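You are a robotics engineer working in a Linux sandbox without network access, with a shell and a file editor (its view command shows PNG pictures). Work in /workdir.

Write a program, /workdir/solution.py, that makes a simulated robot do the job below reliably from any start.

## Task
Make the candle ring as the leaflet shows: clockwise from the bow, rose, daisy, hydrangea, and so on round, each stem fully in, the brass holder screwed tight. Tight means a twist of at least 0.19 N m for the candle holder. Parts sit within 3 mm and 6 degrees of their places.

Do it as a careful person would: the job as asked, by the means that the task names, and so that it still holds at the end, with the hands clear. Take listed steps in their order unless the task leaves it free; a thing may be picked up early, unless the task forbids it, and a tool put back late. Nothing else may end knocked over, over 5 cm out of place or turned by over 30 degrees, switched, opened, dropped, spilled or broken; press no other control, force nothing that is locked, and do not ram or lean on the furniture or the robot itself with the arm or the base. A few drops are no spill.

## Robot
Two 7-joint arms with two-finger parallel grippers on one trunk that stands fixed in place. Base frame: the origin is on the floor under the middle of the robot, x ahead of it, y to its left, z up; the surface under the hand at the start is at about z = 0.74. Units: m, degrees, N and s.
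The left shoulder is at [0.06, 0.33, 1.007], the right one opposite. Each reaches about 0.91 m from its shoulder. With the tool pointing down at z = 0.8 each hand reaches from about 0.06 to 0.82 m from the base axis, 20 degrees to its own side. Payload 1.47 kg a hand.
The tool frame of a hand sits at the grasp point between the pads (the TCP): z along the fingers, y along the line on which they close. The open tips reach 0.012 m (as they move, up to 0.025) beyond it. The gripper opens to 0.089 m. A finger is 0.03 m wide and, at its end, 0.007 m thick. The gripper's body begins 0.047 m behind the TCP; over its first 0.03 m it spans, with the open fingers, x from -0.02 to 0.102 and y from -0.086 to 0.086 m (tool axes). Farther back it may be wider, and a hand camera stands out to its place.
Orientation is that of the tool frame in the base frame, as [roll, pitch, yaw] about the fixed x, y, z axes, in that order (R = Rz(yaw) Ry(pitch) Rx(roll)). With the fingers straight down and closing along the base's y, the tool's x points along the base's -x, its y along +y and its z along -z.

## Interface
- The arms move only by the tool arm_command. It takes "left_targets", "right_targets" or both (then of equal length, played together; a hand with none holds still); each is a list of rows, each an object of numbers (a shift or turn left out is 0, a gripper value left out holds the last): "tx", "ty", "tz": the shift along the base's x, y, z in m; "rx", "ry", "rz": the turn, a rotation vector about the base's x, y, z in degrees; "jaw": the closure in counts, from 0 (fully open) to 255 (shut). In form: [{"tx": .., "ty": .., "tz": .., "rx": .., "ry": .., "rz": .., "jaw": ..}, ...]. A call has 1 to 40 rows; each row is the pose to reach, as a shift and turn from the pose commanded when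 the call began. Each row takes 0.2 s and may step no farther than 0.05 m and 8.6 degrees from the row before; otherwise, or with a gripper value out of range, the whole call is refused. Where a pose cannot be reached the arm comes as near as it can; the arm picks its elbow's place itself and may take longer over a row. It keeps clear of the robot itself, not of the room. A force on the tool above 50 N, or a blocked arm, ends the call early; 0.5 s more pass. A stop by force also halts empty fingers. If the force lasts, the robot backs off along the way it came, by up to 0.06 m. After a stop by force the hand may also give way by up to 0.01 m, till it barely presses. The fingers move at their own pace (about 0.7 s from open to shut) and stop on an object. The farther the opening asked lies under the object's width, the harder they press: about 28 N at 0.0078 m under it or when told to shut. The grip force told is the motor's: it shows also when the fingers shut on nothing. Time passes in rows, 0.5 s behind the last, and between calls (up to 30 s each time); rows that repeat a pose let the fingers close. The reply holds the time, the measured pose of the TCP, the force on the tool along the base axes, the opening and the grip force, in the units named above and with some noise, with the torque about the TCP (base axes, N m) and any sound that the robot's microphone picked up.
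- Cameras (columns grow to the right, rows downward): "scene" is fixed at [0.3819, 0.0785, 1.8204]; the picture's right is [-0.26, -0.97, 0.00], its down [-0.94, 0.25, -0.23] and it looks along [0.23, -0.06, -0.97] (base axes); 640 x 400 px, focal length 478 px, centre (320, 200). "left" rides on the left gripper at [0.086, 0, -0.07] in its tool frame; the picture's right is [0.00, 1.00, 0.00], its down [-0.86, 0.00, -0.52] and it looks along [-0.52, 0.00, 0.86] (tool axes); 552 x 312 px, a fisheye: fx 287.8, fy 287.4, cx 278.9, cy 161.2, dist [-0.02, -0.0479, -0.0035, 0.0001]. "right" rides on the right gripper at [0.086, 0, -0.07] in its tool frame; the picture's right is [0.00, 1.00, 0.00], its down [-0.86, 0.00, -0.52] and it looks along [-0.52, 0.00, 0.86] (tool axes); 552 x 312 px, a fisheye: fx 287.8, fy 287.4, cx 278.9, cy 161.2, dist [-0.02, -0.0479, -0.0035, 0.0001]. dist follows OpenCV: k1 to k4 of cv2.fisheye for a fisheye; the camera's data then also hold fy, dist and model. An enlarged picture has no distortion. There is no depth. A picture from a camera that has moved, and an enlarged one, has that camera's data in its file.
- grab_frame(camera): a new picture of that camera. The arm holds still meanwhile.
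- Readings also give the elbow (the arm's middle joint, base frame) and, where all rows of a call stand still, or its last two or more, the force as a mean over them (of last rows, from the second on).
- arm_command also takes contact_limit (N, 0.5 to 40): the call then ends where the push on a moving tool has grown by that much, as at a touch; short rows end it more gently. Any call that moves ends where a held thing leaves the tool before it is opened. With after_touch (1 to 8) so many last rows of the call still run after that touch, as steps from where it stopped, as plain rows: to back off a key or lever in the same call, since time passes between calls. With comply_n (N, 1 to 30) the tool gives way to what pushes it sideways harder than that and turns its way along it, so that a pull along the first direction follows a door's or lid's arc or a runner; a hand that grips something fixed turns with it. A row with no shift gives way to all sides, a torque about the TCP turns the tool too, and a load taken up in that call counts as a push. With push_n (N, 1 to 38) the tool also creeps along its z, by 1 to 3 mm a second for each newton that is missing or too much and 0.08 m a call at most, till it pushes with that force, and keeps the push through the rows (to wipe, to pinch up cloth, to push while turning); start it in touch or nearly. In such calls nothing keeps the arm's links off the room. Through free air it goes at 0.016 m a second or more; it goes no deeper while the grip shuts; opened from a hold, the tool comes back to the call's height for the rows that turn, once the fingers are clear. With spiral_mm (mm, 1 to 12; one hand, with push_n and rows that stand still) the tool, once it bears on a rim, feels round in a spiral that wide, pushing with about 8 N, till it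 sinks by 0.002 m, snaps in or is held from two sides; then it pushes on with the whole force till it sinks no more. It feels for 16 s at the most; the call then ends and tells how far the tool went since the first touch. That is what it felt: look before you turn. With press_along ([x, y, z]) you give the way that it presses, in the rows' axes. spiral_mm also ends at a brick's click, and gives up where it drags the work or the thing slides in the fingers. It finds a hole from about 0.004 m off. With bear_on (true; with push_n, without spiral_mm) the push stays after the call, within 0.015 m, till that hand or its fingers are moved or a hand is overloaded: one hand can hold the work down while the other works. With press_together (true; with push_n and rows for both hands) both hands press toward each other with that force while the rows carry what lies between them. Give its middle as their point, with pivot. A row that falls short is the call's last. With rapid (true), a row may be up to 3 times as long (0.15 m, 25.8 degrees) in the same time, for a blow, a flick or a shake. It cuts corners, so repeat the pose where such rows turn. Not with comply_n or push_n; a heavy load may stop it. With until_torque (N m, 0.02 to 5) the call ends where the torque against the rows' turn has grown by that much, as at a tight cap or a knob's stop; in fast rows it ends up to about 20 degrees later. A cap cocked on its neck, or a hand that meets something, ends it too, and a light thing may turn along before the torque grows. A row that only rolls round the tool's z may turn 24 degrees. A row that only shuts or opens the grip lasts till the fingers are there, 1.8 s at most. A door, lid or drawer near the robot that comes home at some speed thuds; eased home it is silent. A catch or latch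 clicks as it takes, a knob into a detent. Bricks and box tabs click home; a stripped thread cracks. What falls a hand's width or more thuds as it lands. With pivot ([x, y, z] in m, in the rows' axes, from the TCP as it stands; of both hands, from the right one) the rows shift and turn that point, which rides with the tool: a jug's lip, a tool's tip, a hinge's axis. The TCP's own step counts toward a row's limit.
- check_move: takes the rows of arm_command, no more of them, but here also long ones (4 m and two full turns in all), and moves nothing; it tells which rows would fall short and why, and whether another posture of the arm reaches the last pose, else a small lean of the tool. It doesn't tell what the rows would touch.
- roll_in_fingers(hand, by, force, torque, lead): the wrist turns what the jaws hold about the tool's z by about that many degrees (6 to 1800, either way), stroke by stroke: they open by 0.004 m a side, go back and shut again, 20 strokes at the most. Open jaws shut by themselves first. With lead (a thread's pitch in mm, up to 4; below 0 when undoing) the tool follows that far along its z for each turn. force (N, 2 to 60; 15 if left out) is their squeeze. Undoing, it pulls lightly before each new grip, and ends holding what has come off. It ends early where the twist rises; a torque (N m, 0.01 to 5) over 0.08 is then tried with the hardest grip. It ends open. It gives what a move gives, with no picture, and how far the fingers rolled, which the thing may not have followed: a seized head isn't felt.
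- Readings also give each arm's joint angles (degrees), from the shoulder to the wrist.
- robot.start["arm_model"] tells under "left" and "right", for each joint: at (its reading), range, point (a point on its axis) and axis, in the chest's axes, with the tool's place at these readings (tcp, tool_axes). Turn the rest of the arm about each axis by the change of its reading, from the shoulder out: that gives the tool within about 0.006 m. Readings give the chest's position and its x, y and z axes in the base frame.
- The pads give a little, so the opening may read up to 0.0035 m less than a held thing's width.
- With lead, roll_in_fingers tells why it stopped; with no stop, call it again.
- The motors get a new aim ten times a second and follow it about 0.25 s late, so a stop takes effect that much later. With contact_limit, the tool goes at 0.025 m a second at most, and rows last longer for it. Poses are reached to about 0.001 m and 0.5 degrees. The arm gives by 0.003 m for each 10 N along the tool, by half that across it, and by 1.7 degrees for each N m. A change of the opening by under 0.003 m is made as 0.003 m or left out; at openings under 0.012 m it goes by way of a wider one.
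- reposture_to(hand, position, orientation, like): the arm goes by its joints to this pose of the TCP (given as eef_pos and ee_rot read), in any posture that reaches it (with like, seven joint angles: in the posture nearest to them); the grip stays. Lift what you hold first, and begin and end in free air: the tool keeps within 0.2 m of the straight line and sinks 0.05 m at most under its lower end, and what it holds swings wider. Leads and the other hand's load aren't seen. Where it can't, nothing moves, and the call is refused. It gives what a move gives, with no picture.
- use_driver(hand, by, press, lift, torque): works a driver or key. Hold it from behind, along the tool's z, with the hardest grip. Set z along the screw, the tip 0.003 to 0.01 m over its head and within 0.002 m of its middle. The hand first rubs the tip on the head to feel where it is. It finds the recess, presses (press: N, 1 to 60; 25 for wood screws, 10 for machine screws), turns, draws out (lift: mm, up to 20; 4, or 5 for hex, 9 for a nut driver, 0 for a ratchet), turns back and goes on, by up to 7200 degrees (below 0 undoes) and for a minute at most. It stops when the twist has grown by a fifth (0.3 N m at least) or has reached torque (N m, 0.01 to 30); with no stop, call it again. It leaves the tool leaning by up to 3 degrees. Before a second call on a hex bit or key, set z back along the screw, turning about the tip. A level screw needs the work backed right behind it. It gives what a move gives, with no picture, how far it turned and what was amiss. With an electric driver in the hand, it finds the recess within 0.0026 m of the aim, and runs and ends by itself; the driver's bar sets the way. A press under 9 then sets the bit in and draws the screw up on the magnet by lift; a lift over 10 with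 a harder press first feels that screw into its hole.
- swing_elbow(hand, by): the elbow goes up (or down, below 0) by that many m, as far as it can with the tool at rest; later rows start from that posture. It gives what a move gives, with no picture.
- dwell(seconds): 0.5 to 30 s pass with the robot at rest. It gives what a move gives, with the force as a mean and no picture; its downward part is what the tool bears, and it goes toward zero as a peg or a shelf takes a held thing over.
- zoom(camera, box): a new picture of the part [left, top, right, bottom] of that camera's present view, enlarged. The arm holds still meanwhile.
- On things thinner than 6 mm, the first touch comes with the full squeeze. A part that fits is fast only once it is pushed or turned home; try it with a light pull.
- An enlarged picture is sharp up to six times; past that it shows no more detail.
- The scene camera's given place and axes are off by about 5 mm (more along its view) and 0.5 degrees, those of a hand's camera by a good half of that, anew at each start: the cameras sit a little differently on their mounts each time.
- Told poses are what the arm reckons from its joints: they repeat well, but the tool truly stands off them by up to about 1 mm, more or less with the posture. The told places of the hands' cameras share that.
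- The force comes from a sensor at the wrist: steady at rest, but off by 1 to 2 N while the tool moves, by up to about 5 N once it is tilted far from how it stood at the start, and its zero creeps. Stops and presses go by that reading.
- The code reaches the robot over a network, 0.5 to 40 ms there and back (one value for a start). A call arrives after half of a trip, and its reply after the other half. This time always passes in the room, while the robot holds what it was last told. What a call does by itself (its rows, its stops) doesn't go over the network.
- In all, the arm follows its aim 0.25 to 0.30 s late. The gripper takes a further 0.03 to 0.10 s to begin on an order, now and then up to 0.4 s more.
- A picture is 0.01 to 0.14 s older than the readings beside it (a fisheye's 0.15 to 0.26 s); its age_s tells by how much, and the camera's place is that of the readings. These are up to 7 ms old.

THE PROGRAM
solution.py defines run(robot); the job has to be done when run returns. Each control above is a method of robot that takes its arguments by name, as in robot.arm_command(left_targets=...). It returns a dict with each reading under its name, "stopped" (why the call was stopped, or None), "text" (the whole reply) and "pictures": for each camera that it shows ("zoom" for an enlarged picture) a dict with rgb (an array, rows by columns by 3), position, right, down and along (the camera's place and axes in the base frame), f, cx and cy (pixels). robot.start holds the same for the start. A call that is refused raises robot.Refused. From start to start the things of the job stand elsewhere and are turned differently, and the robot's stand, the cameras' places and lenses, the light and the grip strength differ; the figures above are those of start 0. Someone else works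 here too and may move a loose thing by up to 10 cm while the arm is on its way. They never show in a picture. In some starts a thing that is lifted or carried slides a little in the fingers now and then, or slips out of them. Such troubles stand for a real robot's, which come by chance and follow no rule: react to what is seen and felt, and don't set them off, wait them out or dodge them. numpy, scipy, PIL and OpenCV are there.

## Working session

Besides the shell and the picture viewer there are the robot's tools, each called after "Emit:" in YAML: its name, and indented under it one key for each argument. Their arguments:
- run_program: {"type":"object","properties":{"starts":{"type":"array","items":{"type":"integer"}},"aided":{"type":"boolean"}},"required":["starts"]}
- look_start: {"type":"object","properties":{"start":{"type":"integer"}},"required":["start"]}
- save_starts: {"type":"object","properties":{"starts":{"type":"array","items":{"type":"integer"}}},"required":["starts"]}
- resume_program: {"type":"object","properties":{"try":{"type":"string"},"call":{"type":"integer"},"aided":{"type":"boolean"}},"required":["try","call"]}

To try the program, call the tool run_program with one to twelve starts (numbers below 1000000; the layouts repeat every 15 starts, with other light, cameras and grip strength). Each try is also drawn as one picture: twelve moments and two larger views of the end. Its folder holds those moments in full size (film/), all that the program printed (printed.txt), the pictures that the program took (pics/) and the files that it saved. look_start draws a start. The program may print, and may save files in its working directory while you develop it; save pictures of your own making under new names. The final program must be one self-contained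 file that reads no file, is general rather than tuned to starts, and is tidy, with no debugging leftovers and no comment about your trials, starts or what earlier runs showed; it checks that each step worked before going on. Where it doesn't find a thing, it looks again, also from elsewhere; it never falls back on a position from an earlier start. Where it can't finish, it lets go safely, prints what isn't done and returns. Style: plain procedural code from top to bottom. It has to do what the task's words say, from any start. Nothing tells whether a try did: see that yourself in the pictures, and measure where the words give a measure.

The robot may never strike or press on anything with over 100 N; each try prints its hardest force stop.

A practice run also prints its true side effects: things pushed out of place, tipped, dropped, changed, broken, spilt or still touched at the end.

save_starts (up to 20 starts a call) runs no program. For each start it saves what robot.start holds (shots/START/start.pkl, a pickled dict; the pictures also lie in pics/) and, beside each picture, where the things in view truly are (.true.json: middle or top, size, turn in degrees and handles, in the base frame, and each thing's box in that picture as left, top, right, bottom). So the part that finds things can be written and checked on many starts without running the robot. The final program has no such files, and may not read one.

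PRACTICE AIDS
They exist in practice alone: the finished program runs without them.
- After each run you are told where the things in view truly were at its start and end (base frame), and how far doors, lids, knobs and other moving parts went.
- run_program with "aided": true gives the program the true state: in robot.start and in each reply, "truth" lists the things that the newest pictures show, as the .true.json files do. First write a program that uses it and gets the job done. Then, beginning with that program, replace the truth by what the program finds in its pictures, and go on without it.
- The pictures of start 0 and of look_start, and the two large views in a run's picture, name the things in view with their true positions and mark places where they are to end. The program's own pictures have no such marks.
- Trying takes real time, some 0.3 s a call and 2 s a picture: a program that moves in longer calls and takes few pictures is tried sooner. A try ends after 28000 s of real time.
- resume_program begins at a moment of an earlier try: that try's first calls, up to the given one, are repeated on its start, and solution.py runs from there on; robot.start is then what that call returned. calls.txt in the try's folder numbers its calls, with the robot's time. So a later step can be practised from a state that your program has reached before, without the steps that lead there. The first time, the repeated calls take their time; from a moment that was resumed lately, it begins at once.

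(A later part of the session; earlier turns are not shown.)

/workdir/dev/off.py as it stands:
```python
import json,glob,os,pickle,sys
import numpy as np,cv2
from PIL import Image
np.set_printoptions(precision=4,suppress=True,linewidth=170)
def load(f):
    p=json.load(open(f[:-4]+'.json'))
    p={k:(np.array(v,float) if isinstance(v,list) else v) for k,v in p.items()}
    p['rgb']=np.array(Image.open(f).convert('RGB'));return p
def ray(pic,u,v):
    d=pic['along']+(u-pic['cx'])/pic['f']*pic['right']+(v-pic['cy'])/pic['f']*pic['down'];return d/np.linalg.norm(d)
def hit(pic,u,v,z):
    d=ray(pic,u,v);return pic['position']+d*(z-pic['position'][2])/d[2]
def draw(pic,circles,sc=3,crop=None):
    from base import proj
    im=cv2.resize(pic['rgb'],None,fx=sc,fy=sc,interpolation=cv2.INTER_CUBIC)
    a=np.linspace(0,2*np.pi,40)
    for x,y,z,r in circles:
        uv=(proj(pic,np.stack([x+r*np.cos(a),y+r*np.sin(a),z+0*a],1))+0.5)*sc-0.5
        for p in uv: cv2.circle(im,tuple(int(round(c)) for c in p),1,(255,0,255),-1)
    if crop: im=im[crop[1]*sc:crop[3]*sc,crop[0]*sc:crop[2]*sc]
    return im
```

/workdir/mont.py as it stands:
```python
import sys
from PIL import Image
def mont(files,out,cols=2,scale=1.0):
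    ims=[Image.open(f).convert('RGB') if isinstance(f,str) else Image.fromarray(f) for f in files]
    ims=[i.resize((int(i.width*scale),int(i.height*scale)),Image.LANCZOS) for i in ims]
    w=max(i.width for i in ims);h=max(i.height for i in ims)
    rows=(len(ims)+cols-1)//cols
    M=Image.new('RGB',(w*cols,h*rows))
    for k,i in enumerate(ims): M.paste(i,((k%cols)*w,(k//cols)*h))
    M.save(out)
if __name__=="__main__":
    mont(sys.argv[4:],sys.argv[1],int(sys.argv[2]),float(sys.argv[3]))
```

Emit:
run_program:
  starts: [200,201,202,203,204,205,206,207,208,209,210,211]

```text
start 200: the program ran to its end; ended at 690 s after 416 calls; force stops 0; side effects: none; picture: runs/038_start200/film.png
truly, at the start (base frame, m): moss ring base middle [0.693, 0.077, 0.756], turned -93.0 degrees; daisy pick middle [0.617, 0.34, 0.763], turned 90.0 degrees; rose pick middle [0.44, 0.249, 0.763], turned -22.0 degrees; hydrangea pick middle [0.52, 0.179, 0.763], turned -90.0 degrees; bow pick middle [0.549, 0.356, 0.763], turned 91.0 degrees; rose pick middle [0.669, 0.5, 0.763], turned -66.0 degrees; daisy pick middle [0.815, 0.345, 0.763], turned 150.0 degrees; hydrangea pick middle [0.732, 0.305, 0.764], turned -92.0 degrees; rose pick middle [0.411, -0.046, 0.763], turned -135.0 degrees; hydrangea pick middle [0.496, -0.038, 0.763], turned 6.0 degrees; daisy pick middle [0.581, -0.345, 0.763], turned 37.0 degrees; daisy pick middle [0.533, -0.101, 0.763], turned -78.0 degrees; hydrangea pick middle [0.603, -0.124, 0.763], turned 10.0 degrees; rose pick middle [0.535, -0.229, 0.763], turned 107.0 degrees; battery candle middle [0.576, 0.282, 0.778], turned 54.0 degrees; candle chimney middle [0.454, -0.177, 0.784], turned 19.0 degrees
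truly, at the end (base frame, m): moss ring base middle [0.692, 0.077, 0.756], turned -93.0 degrees; daisy pick middle [0.646, 0.151, 0.776], turned 113.0 degrees; rose pick middle [0.617, 0.122, 0.776], turned -100.0 degrees; hydrangea pick middle [0.613, 0.04, 0.776], turned -138.0 degrees; bow pick middle [0.605, 0.081, 0.776], turned 84.0 degrees; rose pick middle [0.728, 0.157, 0.776], turned -95.0 degrees; daisy pick middle [0.761, 0.132, 0.776], turned 114.0 degrees; hydrangea pick middle [0.686, 0.165, 0.776], turned -87.0 degrees; rose pick middle [0.777, 0.052, 0.776], turned -111.0 degrees; hydrangea pick middle [0.779, 0.094, 0.776], turned -25.0 degrees; daisy pick middle [0.756, 0.016, 0.776], turned 91.0 degrees; daisy pick middle [0.639, 0.007, 0.776], turned -110.0 degrees; hydrangea pick middle [0.72, -0.006, 0.776], turned 9.0 degrees; rose pick middle [0.678, -0.009, 0.776], turned 134.0 degrees; battery candle middle [0.692, 0.077, 0.806], turned 36.0 degrees; candle chimney middle [0.693, 0.077, 0.812], turned 50.0 degrees
The candle ring is made.

start 201: the program ran to its end; ended at 693 s after 417 calls; force stops 0; side effects: none; picture: runs/038_start201/film.png
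truly, at the start (base frame, m): moss ring base middle [0.666, 0.021, 0.756], turned -84.0 degrees; daisy pick middle [0.609, 0.367, 0.763], turned -178.0 degrees; rose pick middle [0.481, 0.107, 0.763], turned -102.0 degrees; hydrangea pick middle [0.556, 0.366, 0.763], turned 92.0 degrees; bow pick middle [0.842, 0.368, 0.763], turned 49.0 degrees; rose pick middle [0.595, 0.293, 0.763], turned 56.0 degrees; daisy pick middle [0.54, 0.223, 0.763], turned -77.0 degrees; hydrangea pick middle [0.495, 0.392, 0.763], turned 30.0 degrees; rose pick middle [0.428, -0.052, 0.763], turned 44.0 degrees; hydrangea pick middle [0.546, -0.23, 0.763], turned 85.0 degrees; daisy pick middle [0.491, 0.049, 0.763], turned 156.0 degrees; daisy pick middle [0.778, -0.368, 0.763], turned 143.0 degrees; hydrangea pick middle [0.438, -0.263, 0.763], turned -89.0 degrees; rose pick middle [0.485, -0.172, 0.763], turned -56.0 degrees; battery candle middle [0.604, 0.214, 0.778], turned -123.0 degrees; candle chimney middle [0.583, -0.311, 0.784], turned -111.0 degrees
truly, at the end (base frame, m): moss ring base middle [0.666, 0.021, 0.756], turned -84.0 degrees; daisy pick middle [0.609, 0.089, 0.776], turned -143.0 degrees; rose pick middle [0.689, 0.107, 0.776], turned -85.0 degrees; hydrangea pick middle [0.749, 0.051, 0.776], turned 20.0 degrees; bow pick middle [0.579, 0.013, 0.776], turned 19.0 degrees; rose pick middle [0.754, 0.009, 0.776], turned 39.0 degrees; daisy pick middle [0.726, 0.086, 0.776], turned -84.0 degrees; hydrangea pick middle [0.647, 0.108, 0.776], turned 35.0 degrees; rose pick middle [0.585, 0.054, 0.776], turned 76.0 degrees; hydrangea pick middle [0.705, -0.058, 0.776], turned 117.0 degrees; daisy pick middle [0.624, -0.056, 0.776], turned 163.0 degrees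; daisy pick middle [0.738, -0.03, 0.776], turned -158.0 degrees; hydrangea pick middle [0.593, -0.027, 0.776], turned -156.0 degrees; rose pick middle [0.664, -0.067, 0.776], turned -51.0 degrees; battery candle middle [0.667, 0.022, 0.806], turned -135.0 degrees; candle chimney middle [0.666, 0.021, 0.812], turned -80.0 degrees
The candle ring is made.

start 202: the program ran to its end; ended at 966 s after 577 calls; force stops 0; side effects: none; picture: runs/038_start202/film.png
truly, at the start (base frame, m): moss ring base middle [0.682, -0.075, 0.756], turned -91.0 degrees; daisy pick middle [0.655, 0.284, 0.764], turned -90.0 degrees; rose pick middle [0.774, 0.116, 0.763], turned 168.0 degrees; hydrangea pick middle [0.607, 0.395, 0.763], turned -179.0 degrees; bow pick middle [0.693, 0.348, 0.763], turned -87.0 degrees; rose pick middle [0.562, 0.129, 0.763], turned -3.0 degrees; daisy pick middle [0.441, -0.039, 0.763], turned -115.0 degrees; hydrangea pick middle [0.851, 0.195, 0.763], turned 58.0 degrees; rose pick middle [0.493, -0.261, 0.763], turned -112.0 degrees; hydrangea pick middle [0.694, -0.313, 0.764], turned -86.0 degrees; daisy pick middle [0.405, -0.311, 0.763], turned 28.0 degrees; daisy pick middle [0.462, -0.145, 0.763], turned 45.0 degrees; hydrangea pick middle [0.829, -0.353, 0.763], turned -90.0 degrees; rose pick middle [0.53, -0.364, 0.763], turned 36.0 degrees; battery candle middle [0.577, 0.222, 0.778], turned 52.0 degrees; candle chimney middle [0.606, -0.347, 0.784], turned 150.0 degrees
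truly, at the end (base frame, m): moss ring base middle [0.677, -0.079, 0.756], turned -92.0 degrees; daisy pick middle [0.745, -0.023, 0.776], turned -114.0 degrees; rose pick middle [0.712, 0.002, 0.776], turned 161.0 degrees; hydrangea pick middle [0.671, 0.009, 0.776], turned 178.0 degrees; bow pick middle [0.59, -0.075, 0.776], turned -125.0 degrees; rose pick middle [0.602, -0.035, 0.776], turned -58.0 degrees; daisy pick middle [0.625, -0.149, 0.776], turned -169.0 degrees; hydrangea pick middle [0.763, -0.061, 0.776], turned 3.0 degrees; rose pick middle [0.663, -0.165, 0.776], turned -101.0 degrees; hydrangea pick middle [0.598, -0.116, 0.776], turned -148.0 degrees; daisy pick middle [0.631, -0.004, 0.776], turned 48.0 degrees; daisy pick middle [0.741, -0.14, 0.776], turned 63.0 degrees; hydrangea pick middle [0.705, -0.163, 0.776], turned -71.0 degrees; rose pick middle [0.762, -0.103, 0.776], turned 61.0 degrees; battery candle middle [0.678, -0.079, 0.806], turned 32.0 degrees; candle chimney middle [0.677, -0.079, 0.812], turned -137.0 degrees
The candle ring is made.

start 203: the program ran to its end; ended at 789 s after 487 calls; force stops 0; side effects: none; picture: runs/038_start203/film.png
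truly, at the start (base frame, m): moss ring base middle [0.66, -0.08, 0.756], turned -90.0 degrees; daisy pick middle [0.545, 0.264, 0.763], turned 12.0 degrees; rose pick middle [0.849, 0.173, 0.763], turned 66.0 degrees; hydrangea pick middle [0.5, 0.073, 0.763], turned 172.0 degrees; bow pick middle [0.65, 0.091, 0.764], turned -96.0 degrees; rose pick middle [0.444, 0.096, 0.763], turned 39.0 degrees; daisy pick middle [0.453, -0.032, 0.763], turned -176.0 degrees; hydrangea pick middle [0.845, 0.293, 0.763], turned 150.0 degrees; rose pick middle [0.493, -0.297, 0.763], turned -57.0 degrees; hydrangea pick middle [0.535, -0.444, 0.763], turned 149.0 degrees; daisy pick middle [0.803, -0.297, 0.763], turned 158.0 degrees; daisy pick middle [0.801, -0.429, 0.763], turned 58.0 degrees; hydrangea pick middle [0.501, -0.23, 0.763], turned 153.0 degrees; rose pick middle [0.506, -0.377, 0.763], turned 76.0 degrees; battery candle middle [0.449, -0.164, 0.778], turned 142.0 degrees; candle chimney middle [0.577, -0.245, 0.784], turned -86.0 degrees
truly, at the end (base frame, m): moss ring base middle [0.657, -0.082, 0.756], turned -91.0 degrees; daisy pick middle [0.609, -0.009, 0.776], turned 46.0 degrees; rose pick middle [0.69, 0.0, 0.776], turned 75.0 degrees; hydrangea pick middle [0.648, 0.005, 0.776], turned -157.0 degrees; bow pick middle [0.57, -0.08, 0.776], turned -112.0 degrees; rose pick middle [0.581, -0.04, 0.776], turned -21.0 degrees; daisy pick middle [0.722, -0.141, 0.776], turned -170.0 degrees; hydrangea pick middle [0.743, -0.062, 0.776], turned 72.0 degrees; rose pick middle [0.645, -0.168, 0.776], turned -59.0 degrees; hydrangea pick middle [0.579, -0.12, 0.776], turned 98.0 degrees; daisy pick middle [0.725, -0.024, 0.776], turned 129.0 degrees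; daisy pick middle [0.606, -0.153, 0.776], turned 52.0 degrees; hydrangea pick middle [0.687, -0.164, 0.776], turned 164.0 degrees; rose pick middle [0.742, -0.104, 0.776], turned 94.0 degrees; battery candle middle [0.658, -0.081, 0.806], turned 142.0 degrees; candle chimney middle [0.658, -0.082, 0.812], turned -101.0 degrees
The candle ring is made.

start 204: the program ran to its end; ended at 706 s after 415 calls; force stops 0; side effects: none; picture: runs/038_start204/film.png
truly, at the start (base frame, m): moss ring base middle [0.685, -0.036, 0.756], turned -93.0 degrees; daisy pick middle [0.529, 0.291, 0.763], turned 24.0 degrees; rose pick middle [0.594, 0.132, 0.763], turned 128.0 degrees; hydrangea pick middle [0.667, 0.204, 0.764], turned -90.0 degrees; bow pick middle [0.419, 0.071, 0.763], turned -127.0 degrees; rose pick middle [0.812, 0.215, 0.763], turned -145.0 degrees; daisy pick middle [0.577, 0.431, 0.763], turned 179.0 degrees; hydrangea pick middle [0.723, 0.204, 0.764], turned -90.0 degrees; rose pick middle [0.834, -0.327, 0.763], turned -81.0 degrees; hydrangea pick middle [0.506, -0.07, 0.763], turned 36.0 degrees; daisy pick middle [0.587, -0.375, 0.763], turned -19.0 degrees; daisy pick middle [0.727, -0.439, 0.763], turned -37.0 degrees; hydrangea pick middle [0.808, -0.21, 0.763], turned -19.0 degrees; rose pick middle [0.432, -0.174, 0.763], turned -160.0 degrees; battery candle middle [0.461, 0.244, 0.778], turned 132.0 degrees; candle chimney middle [0.454, -0.351, 0.784], turned -177.0 degrees
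truly, at the end (base frame, m): moss ring base middle [0.686, -0.037, 0.756], turned -94.0 degrees; daisy pick middle [0.641, 0.039, 0.776], turned 60.0 degrees; rose pick middle [0.61, 0.008, 0.776], turned 55.0 degrees; hydrangea pick middle [0.772, -0.021, 0.776], turned -150.0 degrees; bow pick middle [0.598, -0.031, 0.776], turned -145.0 degrees; rose pick middle [0.722, 0.043, 0.776], turned -160.0 degrees; daisy pick middle [0.755, 0.017, 0.776], turned 130.0 degrees; hydrangea pick middle [0.681, 0.051, 0.776], turned -70.0 degrees; rose pick middle [0.769, -0.064, 0.776], turned -59.0 degrees; hydrangea pick middle [0.712, -0.122, 0.776], turned 26.0 degrees; daisy pick middle [0.748, -0.1, 0.776], turned 27.0 degrees; daisy pick middle [0.631, -0.106, 0.776], turned -31.0 degrees; hydrangea pick middle [0.605, -0.073, 0.776], turned -77.0 degrees; rose pick middle [0.67, -0.124, 0.776], turned -167.0 degrees; battery candle middle [0.686, -0.037, 0.806], turned 115.0 degrees; candle chimney middle [0.685, -0.037, 0.812], turned -151.0 degrees
The candle ring is made.

start 205: the program ran to its end; ended at 688 s after 416 calls; force stops 0; side effects: none; picture: runs/038_start205/film.png
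truly, at the start (base frame, m): moss ring base middle [0.66, 0.07, 0.756], turned -90.0 degrees; daisy pick middle [0.504, 0.247, 0.763], turned 31.0 degrees; rose pick middle [0.897, 0.352, 0.763], turned -47.0 degrees; hydrangea pick middle [0.637, 0.342, 0.764], turned -88.0 degrees; bow pick middle [0.561, 0.251, 0.763], turned 80.0 degrees; rose pick middle [0.84, 0.269, 0.763], turned -170.0 degrees; daisy pick middle [0.508, 0.36, 0.763], turned 139.0 degrees; hydrangea pick middle [0.838, 0.321, 0.763], turned 80.0 degrees; rose pick middle [0.615, -0.08, 0.763], turned 9.0 degrees; hydrangea pick middle [0.68, -0.177, 0.764], turned -94.0 degrees; daisy pick middle [0.427, -0.077, 0.763], turned 154.0 degrees; daisy pick middle [0.468, -0.152, 0.763], turned 160.0 degrees; hydrangea pick middle [0.626, -0.323, 0.763], turned -71.0 degrees; rose pick middle [0.598, -0.27, 0.763], turned -88.0 degrees; battery candle middle [0.463, 0.146, 0.778], turned -121.0 degrees; candle chimney middle [0.564, -0.161, 0.784], turned -78.0 degrees
truly, at the end (base frame, m): moss ring base middle [0.659, 0.07, 0.756], turned -90.0 degrees; daisy pick middle [0.725, 0.128, 0.776], turned 15.0 degrees; rose pick middle [0.744, 0.049, 0.776], turned -70.0 degrees; hydrangea pick middle [0.649, 0.158, 0.776], turned -82.0 degrees; bow pick middle [0.57, 0.071, 0.776], turned 68.0 degrees; rose pick middle [0.69, 0.152, 0.776], turned -133.0 degrees; daisy pick middle [0.61, 0.143, 0.776], turned 171.0 degrees; hydrangea pick middle [0.744, 0.09, 0.776], turned 1.0 degrees; rose pick middle [0.581, 0.112, 0.776], turned 45.0 degrees; hydrangea pick middle [0.58, 0.03, 0.776], turned 9.0 degrees; daisy pick middle [0.609, -0.001, 0.776], turned 112.0 degrees; daisy pick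 middle [0.724, 0.012, 0.776], turned -170.0 degrees; hydrangea pick middle [0.69, -0.012, 0.776], turned -54.0 degrees; rose pick middle [0.648, -0.017, 0.776], turned -46.0 degrees; battery candle middle [0.659, 0.07, 0.806], turned -122.0 degrees; candle chimney middle [0.658, 0.07, 0.812], turned -63.0 degrees
The candle ring is made.

start 206: the program ran to its end; ended at 918 s after 534 calls; force stops 0; side effects: none; picture: runs/038_start206/film.png
truly, at the start (base frame, m): moss ring base middle [0.663, 0.026, 0.756], turned -179.0 degrees; daisy pick middle [0.753, 0.49, 0.763], turned -146.0 degrees; rose pick middle [0.481, 0.011, 0.763], turned -91.0 degrees; hydrangea pick middle [0.554, 0.471, 0.763], turned -21.0 degrees; bow pick middle [0.904, 0.239, 0.763], turned -110.0 degrees; rose pick middle [0.796, 0.285, 0.763], turned 171.0 degrees; daisy pick middle [0.6, 0.232, 0.763], turned -144.0 degrees; hydrangea pick middle [0.457, 0.174, 0.763], turned 178.0 degrees; rose pick middle [0.465, -0.183, 0.763], turned 57.0 degrees; hydrangea pick middle [0.464, -0.106, 0.763], turned 149.0 degrees; daisy pick middle [0.563, -0.2, 0.763], turned 129.0 degrees; daisy pick middle [0.718, -0.139, 0.764], turned -84.0 degrees; hydrangea pick middle [0.723, -0.195, 0.764], turned -84.0 degrees; rose pick middle [0.816, -0.164, 0.763], turned 63.0 degrees; battery candle middle [0.547, 0.359, 0.778], turned -67.0 degrees; candle chimney middle [0.558, -0.346, 0.784], turned -67.0 degrees
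truly, at the end (base frame, m): moss ring base middle [0.662, 0.025, 0.756], turned -179.0 degrees; daisy pick middle [0.734, 0.076, 0.776], turned 171.0 degrees; rose pick middle [0.642, -0.06, 0.776], turned -106.0 degrees; hydrangea pick middle [0.749, 0.037, 0.776], turned -117.0 degrees; bow pick middle [0.575, 0.035, 0.776], turned -134.0 degrees; rose pick middle [0.701, 0.103, 0.776], turned 157.0 degrees; daisy pick middle [0.62, 0.103, 0.776], turned -109.0 degrees; hydrangea pick middle [0.661, 0.113, 0.776], turned -159.0 degrees; rose pick middle [0.589, 0.074, 0.776], turned 103.0 degrees; hydrangea pick middle [0.684, -0.059, 0.776], turned 120.0 degrees; daisy pick middle [0.721, -0.039, 0.776], turned 158.0 degrees; daisy pick middle [0.604, -0.04, 0.776], turned -144.0 degrees; hydrangea pick middle [0.58, -0.006, 0.776], turned 10.0 degrees; rose pick middle [0.744, -0.005, 0.776], turned 74.0 degrees; battery candle middle [0.662, 0.025, 0.806], turned -103.0 degrees; candle chimney middle [0.662, 0.026, 0.812], turned -42.0 degrees
The candle ring is made.

start 207: the program ran to its end; ended at 928 s after 546 calls; force stops 0; side effects: none; picture: runs/038_start207/film.png
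truly, at the start (base frame, m): moss ring base middle [0.683, 0.028, 0.756], turned -2.0 degrees; daisy pick middle [0.793, 0.204, 0.763], turned 16.0 degrees; rose pick middle [0.419, 0.237, 0.763], turned 34.0 degrees; hydrangea pick middle [0.658, 0.444, 0.763], turned -176.0 degrees; bow pick middle [0.568, 0.213, 0.763], turned 90.0 degrees; rose pick middle [0.564, 0.329, 0.763], turned 36.0 degrees; daisy pick middle [0.509, 0.132, 0.763], turned 9.0 degrees; hydrangea pick middle [0.784, 0.414, 0.763], turned -30.0 degrees; rose pick middle [0.536, -0.249, 0.763], turned 95.0 degrees; hydrangea pick middle [0.507, -0.025, 0.763], turned -85.0 degrees; daisy pick middle [0.793, -0.219, 0.763], turned -21.0 degrees; daisy pick middle [0.794, -0.122, 0.763], turned 1.0 degrees; hydrangea pick middle [0.723, -0.214, 0.764], turned -90.0 degrees; rose pick middle [0.591, -0.254, 0.763], turned -101.0 degrees; battery candle middle [0.78, 0.311, 0.778], turned -98.0 degrees; candle chimney middle [0.679, -0.396, 0.784], turned 105.0 degrees
truly, at the end (base frame, m): moss ring base middle [0.674, 0.022, 0.756], turned -4.0 degrees; daisy pick middle [0.736, 0.084, 0.776], turned 3.0 degrees; rose pick middle [0.594, 0.059, 0.776], turned -41.0 degrees; hydrangea pick middle [0.659, 0.109, 0.776], turned -177.0 degrees; bow pick middle [0.586, 0.018, 0.776], turned 72.0 degrees; rose pick middle [0.7, 0.106, 0.776], turned 18.0 degrees; daisy pick middle [0.62, 0.092, 0.776], turned 69.0 degrees; hydrangea pick middle [0.757, 0.047, 0.776], turned -109.0 degrees; rose pick middle [0.76, 0.006, 0.776], turned 105.0 degrees; hydrangea pick middle [0.598, -0.023, 0.776], turned -107.0 degrees; daisy pick middle [0.628, -0.052, 0.776], turned -36.0 degrees; daisy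 pick middle [0.742, -0.033, 0.776], turned 42.0 degrees; hydrangea pick middle [0.709, -0.058, 0.776], turned -79.0 degrees; rose pick middle [0.668, -0.065, 0.776], turned -83.0 degrees; battery candle middle [0.673, 0.023, 0.806], turned -118.0 degrees; candle chimney middle [0.674, 0.022, 0.812], turned 137.0 degrees
The candle ring is made.

start 208: the program ran to its end; ended at 899 s after 532 calls; force stops 0; side effects: none; picture: runs/038_start208/film.png
truly, at the start (base frame, m): moss ring base middle [0.67, 0.032, 0.756], turned -91.0 degrees; daisy pick middle [0.572, 0.428, 0.763], turned 62.0 degrees; rose pick middle [0.589, 0.336, 0.763], turned 151.0 degrees; hydrangea pick middle [0.478, 0.288, 0.763], turned -11.0 degrees; bow pick middle [0.802, 0.32, 0.763], turned 59.0 degrees; rose pick middle [0.564, 0.188, 0.763], turned 110.0 degrees; daisy pick middle [0.813, 0.233, 0.763], turned 84.0 degrees; hydrangea pick middle [0.748, 0.46, 0.763], turned -96.0 degrees; rose pick middle [0.537, -0.312, 0.763], turned 41.0 degrees; hydrangea pick middle [0.734, -0.363, 0.763], turned -75.0 degrees; daisy pick middle [0.487, -0.077, 0.763], turned 86.0 degrees; daisy pick middle [0.489, 0.0, 0.763], turned -122.0 degrees; hydrangea pick middle [0.403, -0.175, 0.763], turned -123.0 degrees; rose pick middle [0.89, -0.266, 0.763], turned -37.0 degrees; battery candle middle [0.479, 0.226, 0.778], turned 71.0 degrees; candle chimney middle [0.598, -0.155, 0.784], turned -72.0 degrees
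truly, at the end (base frame, m): moss ring base middle [0.668, 0.031, 0.756], turned -93.0 degrees; daisy pick middle [0.622, 0.105, 0.776], turned 77.0 degrees; rose pick middle [0.593, 0.075, 0.776], turned 76.0 degrees; hydrangea pick middle [0.662, 0.118, 0.776], turned 43.0 degrees; bow pick middle [0.581, 0.035, 0.776], turned -84.0 degrees; rose pick middle [0.703, 0.111, 0.776], turned 110.0 degrees; daisy pick middle [0.736, 0.086, 0.776], turned 59.0 degrees; hydrangea pick middle [0.755, 0.047, 0.776], turned 175.0 degrees; rose pick middle [0.654, -0.056, 0.776], turned 67.0 degrees; hydrangea pick middle [0.589, -0.006, 0.776], turned 37.0 degrees; daisy pick middle [0.731, -0.03, 0.776], turned 102.0 degrees; daisy pick middle [0.615, -0.039, 0.776], turned -123.0 degrees; hydrangea pick middle [0.695, -0.053, 0.776], turned -128.0 degrees; rose pick middle [0.752, 0.006, 0.776], turned -21.0 degrees; battery candle middle [0.668, 0.031, 0.806], turned 54.0 degrees; candle chimney middle [0.668, 0.031, 0.812], turned -60.0 degrees
The candle ring is made.

start 209: the program ran to its end; ended at 718 s after 416 calls; force stops 0; side effects: none; picture: runs/038_start209/film.png
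truly, at the start (base frame, m): moss ring base middle [0.674, 0.016, 0.756], turned -89.0 degrees; daisy pick middle [0.502, 0.151, 0.763], turned -58.0 degrees; rose pick middle [0.506, 0.338, 0.763], turned -8.0 degrees; hydrangea pick middle [0.47, 0.015, 0.763], turned 115.0 degrees; bow pick middle [0.577, -0.144, 0.763], turned 11.0 degrees; rose pick middle [0.786, 0.208, 0.763], turned 160.0 degrees; daisy pick middle [0.572, 0.386, 0.763], turned 40.0 degrees; hydrangea pick middle [0.59, 0.179, 0.763], turned 132.0 degrees; rose pick middle [0.643, -0.379, 0.763], turned -166.0 degrees; hydrangea pick middle [0.543, -0.338, 0.763], turned 14.0 degrees; daisy pick middle [0.487, -0.318, 0.763], turned 88.0 degrees; daisy pick middle [0.506, -0.227, 0.763], turned 120.0 degrees; hydrangea pick middle [0.783, -0.147, 0.763], turned 136.0 degrees; rose pick middle [0.83, -0.22, 0.763], turned 18.0 degrees; battery candle middle [0.456, 0.262, 0.778], turned 70.0 degrees; candle chimney middle [0.589, -0.232, 0.784], turned 131.0 degrees
truly, at the end (base frame, m): moss ring base middle [0.671, 0.011, 0.756], turned -89.0 degrees; daisy pick middle [0.62, 0.083, 0.776], turned 0.0 degrees; rose pick middle [0.593, 0.052, 0.776], turned -94.0 degrees; hydrangea pick middle [0.659, 0.098, 0.776], turned 156.0 degrees; bow pick middle [0.583, 0.011, 0.776], turned 4.0 degrees; rose pick middle [0.701, 0.094, 0.776], turned 150.0 degrees; daisy pick middle [0.736, 0.07, 0.776], turned 9.0 degrees; hydrangea pick middle [0.756, 0.033, 0.776], turned 78.0 degrees; rose pick middle [0.662, -0.076, 0.776], turned -137.0 degrees; hydrangea pick middle [0.594, -0.03, 0.776], turned 128.0 degrees; daisy pick middle [0.622, -0.062, 0.776], turned 88.0 degrees; daisy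 pick middle [0.738, -0.046, 0.776], turned 160.0 degrees; hydrangea pick middle [0.702, -0.071, 0.776], turned 143.0 degrees; rose pick middle [0.756, -0.008, 0.776], turned 40.0 degrees; battery candle middle [0.67, 0.011, 0.806], turned 52.0 degrees; candle chimney middle [0.671, 0.011, 0.812], turned 150.0 degrees
The candle ring is made.

start 210: the program ran to its end; ended at 894 s after 513 calls; force stops 0; side effects: none; picture: runs/038_start210/film.png
truly, at the start (base frame, m): moss ring base middle [0.655, 0.033, 0.756], turned -88.0 degrees; daisy pick middle [0.516, 0.269, 0.763], turned 85.0 degrees; rose pick middle [0.587, 0.344, 0.763], turned 25.0 degrees; hydrangea pick middle [0.658, 0.441, 0.763], turned 72.0 degrees; bow pick middle [0.494, 0.011, 0.763], turned -5.0 degrees; rose pick middle [0.817, 0.096, 0.763], turned -99.0 degrees; daisy pick middle [0.858, 0.331, 0.763], turned -130.0 degrees; hydrangea pick middle [0.501, 0.185, 0.763], turned 37.0 degrees; rose pick middle [0.816, -0.055, 0.763], turned -49.0 degrees; hydrangea pick middle [0.591, -0.358, 0.763], turned 174.0 degrees; daisy pick middle [0.449, -0.239, 0.763], turned -48.0 degrees; daisy pick middle [0.773, -0.277, 0.763], turned 26.0 degrees; hydrangea pick middle [0.696, -0.194, 0.764], turned -79.0 degrees; rose pick middle [0.477, -0.298, 0.763], turned 61.0 degrees; battery candle middle [0.573, 0.208, 0.778], turned 16.0 degrees; candle chimney middle [0.701, -0.39, 0.784], turned 95.0 degrees
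truly, at the end (base frame, m): moss ring base middle [0.655, 0.033, 0.756], turned -88.0 degrees; daisy pick middle [0.604, 0.104, 0.776], turned 127.0 degrees; rose pick middle [0.684, 0.117, 0.776], turned -6.0 degrees; hydrangea pick middle [0.642, 0.12, 0.776], turned 66.0 degrees; bow pick middle [0.568, 0.03, 0.776], turned 2.0 degrees; rose pick middle [0.741, 0.015, 0.776], turned -105.0 degrees; daisy pick middle [0.719, 0.094, 0.776], turned -161.0 degrees; hydrangea pick middle [0.74, 0.057, 0.776], turned -17.0 degrees; rose pick middle [0.648, -0.055, 0.776], turned -21.0 degrees; hydrangea pick middle [0.579, -0.011, 0.776], turned -61.0 degrees; daisy pick middle [0.608, -0.041, 0.776], turned -61.0 degrees; daisy pick middle [0.724, -0.023, 0.776], turned 71.0 degrees; hydrangea pick middle [0.69, -0.048, 0.776], turned -66.0 degrees; rose pick middle [0.577, 0.071, 0.776], turned 120.0 degrees; battery candle middle [0.656, 0.032, 0.806], turned 21.0 degrees; candle chimney middle [0.656, 0.033, 0.812], turned 133.0 degrees
The candle ring is made.

start 211: the program ran to its end; ended at 690 s after 410 calls; force stops 0; side effects: none; picture: runs/038_start211/film.png
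truly, at the start (base frame, m): moss ring base middle [0.704, 0.057, 0.756], turned -94.0 degrees; daisy pick middle [0.854, 0.508, 0.763], turned -49.0 degrees; rose pick middle [0.634, 0.27, 0.763], turned 26.0 degrees; hydrangea pick middle [0.558, 0.334, 0.763], turned 111.0 degrees; bow pick middle [0.659, 0.394, 0.763], turned -67.0 degrees; rose pick middle [0.488, 0.35, 0.763], turned 45.0 degrees; daisy pick middle [0.894, 0.307, 0.763], turned -132.0 degrees; hydrangea pick middle [0.625, 0.484, 0.763], turned 179.0 degrees; rose pick middle [0.454, -0.214, 0.763], turned -49.0 degrees; hydrangea pick middle [0.728, -0.34, 0.763], turned 166.0 degrees; daisy pick middle [0.799, -0.32, 0.763], turned -44.0 degrees; daisy pick middle [0.655, -0.315, 0.763], turned -172.0 degrees; hydrangea pick middle [0.556, -0.181, 0.763], turned 32.0 degrees; rose pick middle [0.538, -0.028, 0.763], turned 96.0 degrees; battery candle middle [0.5, 0.172, 0.778], turned 155.0 degrees; candle chimney middle [0.639, -0.141, 0.784], turned 177.0 degrees
truly, at the end (base frame, m): moss ring base middle [0.703, 0.056, 0.756], turned -95.0 degrees; daisy pick middle [0.774, 0.108, 0.776], turned -97.0 degrees; rose pick middle [0.741, 0.135, 0.776], turned 14.0 degrees; hydrangea pick middle [0.79, 0.069, 0.776], turned 37.0 degrees; bow pick middle [0.616, 0.063, 0.776], turned -100.0 degrees; rose pick middle [0.63, 0.103, 0.776], turned -46.0 degrees; daisy pick middle [0.647, -0.012, 0.776], turned -163.0 degrees; hydrangea pick middle [0.7, 0.143, 0.776], turned 162.0 degrees; rose pick middle [0.685, -0.03, 0.776], turned -45.0 degrees; hydrangea pick middle [0.727, -0.029, 0.776], turned 177.0 degrees; daisy pick middle [0.764, -0.009, 0.776], turned 3.0 degrees;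 daisy pick middle [0.66, 0.133, 0.776], turned -135.0 degrees; hydrangea pick middle [0.622, 0.022, 0.776], turned 129.0 degrees; rose pick middle [0.787, 0.028, 0.776], turned 109.0 degrees; battery candle middle [0.703, 0.056, 0.806], turned 152.0 degrees; candle chimney middle [0.702, 0.056, 0.812], turned -174.0 degrees
The candle ring is made.
```

```bash
cd /workdir && ls runs/038_start202 && cat runs/038_start202/printed.txt | head && grep -n -i "dwell" runs/038_start202/calls.txt | tail -3 | cut -c1-400; sed -n 1,5p runs/038_start202/calls.txt | cut -c1-300
```

```text
calls.txt
film
film.png
pics
printed.txt
solution.py
The candle ring is made.
135:135 260.4 s dwell
136:136 261.4 s dwell
137:137 262.4 s dwell
1 3.6 s arm_command
2 8.1 s reposture_to
3 12.7 s arm_command
4 13.8 s arm_command
5 15.0 s reposture_to
```

View /workdir/runs/038_start202/film.png

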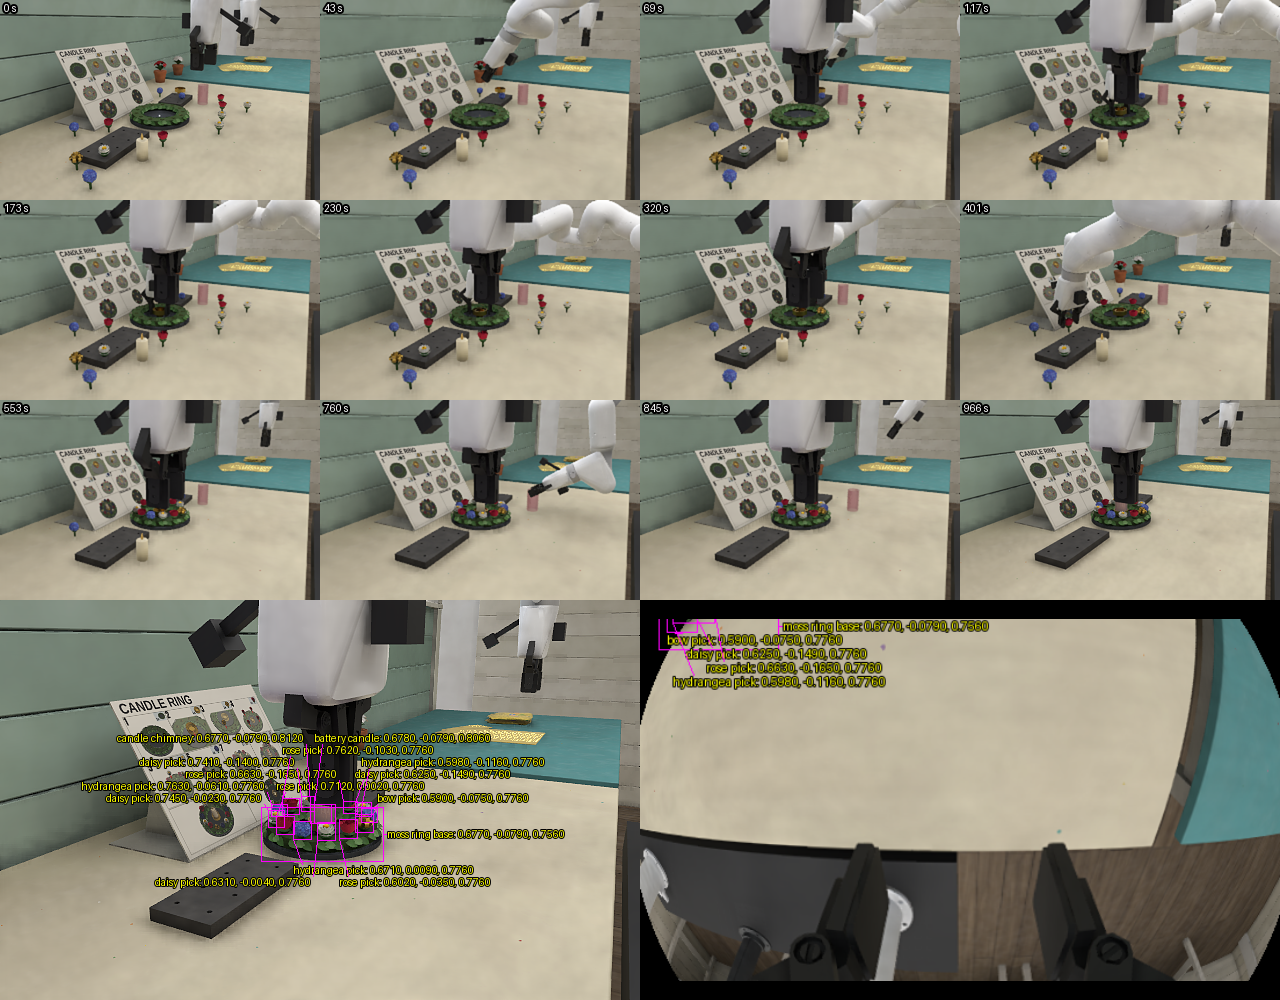

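```bash
cd /workdir && for s in 200 201 202 203 204 205 206 207 208 209 210 211; do echo "== $s: grab_frame groups at calls:" $(grep grab_frame runs/038_start$s/calls.txt | awk 'BEGIN{p=-99}{if($1-p>6)printf "%s(%ds) ",$1,$2; p=$1}') " check_move:" $(grep -c check_move runs/038_start$s/calls.txt); done; ls runs/038_start202/pics | head -20; sed -n 1,200p dev/rec.py | tail -25; cat dev/t34.py | head -30
```

```text
== 200: grab_frame groups at calls: 7(15s)  check_move: 0
== 201: grab_frame groups at calls: 7(17s)  check_move: 0
== 202: grab_frame groups at calls: 7(17s) 417(698s) 496(828s)  check_move: 4
== 203: grab_frame groups at calls: 7(17s) 231(413s) 447(732s)  check_move: 0
== 204: grab_frame groups at calls: 7(16s)  check_move: 0
== 205: grab_frame groups at calls: 7(15s)  check_move: 0
== 206: grab_frame groups at calls: 7(19s) 158(299s)  check_move: 6
== 207: grab_frame groups at calls: 7(16s) 68(119s) 98(168s) 502(858s)  check_move: 0
== 208: grab_frame groups at calls: 7(17s) 151(279s) 469(806s)  check_move: 4
== 209: grab_frame groups at calls: 7(17s)  check_move: 0
== 210: grab_frame groups at calls: 7(17s) 224(384s)  check_move: 6
== 211: grab_frame groups at calls: 7(17s)  check_move: 0
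000_left.json
000_left.png
000_right.json
000_right.png
000_scene.json
000_scene.png
009_left.json
009_left.png
010_right.json
010_right.png
013_left.json
013_left.png
014_right.json
014_right.png
016_left.json
016_left.png
017_right.json
017_right.png
019_left.json
019_left.png
    exec(''.join(open(f'src/{n}.py').read() for n in names),G)
src(*sorted(os.path.basename(f)[:-3] for f in glob.glob('src/[a-y]_*.py')))
def note(*a): pass
NM={'battery candle':'candle','candle chimney':'chimney','candle holder':'holder'}
def recs(pat,tags=None,kinds=None):
    for d in sorted(glob.glob('runs/'+pat)):
        if not os.path.exists(d+'/rec.pkl'): continue
        F=sorted((f for f in glob.glob(d+'/pics/*.png') if not os.path.basename(f).startswith('000')),key=lambda f:int(os.path.basename(f).split('_')[0]))
        f=open(d+'/rec.pkl','rb')
        while True:
            try: r=pickle.load(f)
            except EOFError: break
            if tags and r['tag'] not in tags: continue
            if kinds and not (r['job'] and r['job']['kind'] in kinds): continue
            r['run']=d[5:]; r['file']=F[r['n']+(d[5:8]=='017' and r['tag']=='fallen')]
            r['pic']['rgb']=np.array(Image.open(r['file']).convert('RGB'))
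            if 'fingers' not in r['pic']: r['pic']['fingers']=[p@r['pic']['tool'].T+r['pose'][:3] for p in finger_pieces(r['gap'],r['gap'])]
            yield r
def tru(r,kind,p):
    T=[t for t in r['truth'] if NM.get(t['name'],t['name'].split()[0])==kind]
    return min(T,key=lambda t:np.linalg.norm(np.array(t['centre'][:2])-p[:2])) if T else None
def files(run):
    return sorted((f for f in glob.glob('runs/'+run+'/pics/*.png') if not os.path.basename(f).startswith('000')),key=lambda f:int(os.path.basename(f).split('_')[0]))
if __name__=='__main__':
    F=files(sys.argv[1]); mont([F[int(i)] for i in sys.argv[4:]],'pics/a.png',int(sys.argv[2]),float(sys.argv[3]))
import sys; sys.path.insert(0,'dev')
from rec import *
def survey_pics(run,k=0):
    F=[f for f in files(run) if 'zoom' not in f][8*k:8*k+8]; P=[]
    for f in F:
        p=load(f); p['hand']='left' if 'left' in f else 'right'
        tool=tool_axes((0,0,0,0,CAMERA_DOWN)); tcp=p['position']-tool@CAMERA_IN_TOOL
        p['tool']=tool; p['fingers']=[x@tool.T+tcp for x in finger_pieces(0,0)]; P.append(p)
    T={h:table_tone([p for p in P if p['hand']==h]) for h in HANDS}
    for p in P: p['table']=T[p['hand']]
    return P
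if __name__=='__main__':
    P=survey_pics('030_start108'); print(P[0]['table'],P[1]['table'])
    grid=table_grid(); m=merge_views(P,grid,dict(d=partial(likeness,'daisy')))['d']
    print([(round(float(s),2),np.round(p,3)) for s,p in peaks(m,grid,.1,.03)][:8])
    ims=[]
    for at in ((.859,.267),(.604,.292),(.519,-.255),(.835,-.206)):
        p=min(P,key=lambda p:np.linalg.norm(p['position'][:2]-at)); g=grid_around(at,.03,.0003); L=plan_view(p,g)
        px=project(p,np.dstack([g['points'],np.full(g['points'].shape[:2],.784)])).astype(np.float32)
        rgb=cv2.remap(p['rgb'],px,None,cv2.INTER_LINEAR); t=cv2.remap(np.float32(log_tones(p["rgb"])-p['table']),px,None,cv2.INTER_LINEAR)
        r=np.linalg.norm(g['points']-at,axis=-1); print(at,p['hand'],'petal',np.percentile(t[(r>.009)&(r<.013)],[20,50,80],axis=0).T.round(2).tolist(),'mid',np.median(t[r<.004],axis=0))
        ims.append(np.vstack([rgb]+[np.uint8(np.dstack([L(n,.784)*255]*3)) for n in ('gold','petal')]))
    Image.fromarray(np.hstack(ims)).save('pics/a.png')
```

```bash
cd /workdir && cat > dev/t40.py <<'E'
import sys,glob,os; from PIL import Image,ImageDraw
def num(f): return int(os.path.basename(f).split('_')[0])
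def rows(run):
    F=sorted((f for f in glob.glob(f'runs/{run}/pics/*.png') if num(f)>0),key=num)
    starts=[i for i,f in enumerate(F) if 'zoom' not in f and i and 'zoom' in F[i-1]]
    return [F[i-4:i]+F[i+8:i+10] for i in starts]
R=[(r,x) for r in sys.argv[2:] for x in rows(r)]
S=250; im=Image.new('RGB',(6*S,S*len(R)))
for j,(r,x) in enumerate(R):
    for i,f in enumerate(x):
        t=Image.open(f).convert('RGB').resize((S,S)); ImageDraw.Draw(t).text((3,3),r[-3:]+' '+os.path.basename(f)[:-4]+(' after' if i>3 else ''),fill=(255,255,0),stroke_width=1,stroke_fill=(0,0,0)); im.paste(t,(i*S,j*S))
im.save(sys.argv[1])
E
python3 dev/t40.py pics/b1.png 038_start202 038_start203 038_start206; python3 dev/t40.py pics/b2.png 038_start207 038_start208 038_start210
```

```text
(no output)
```

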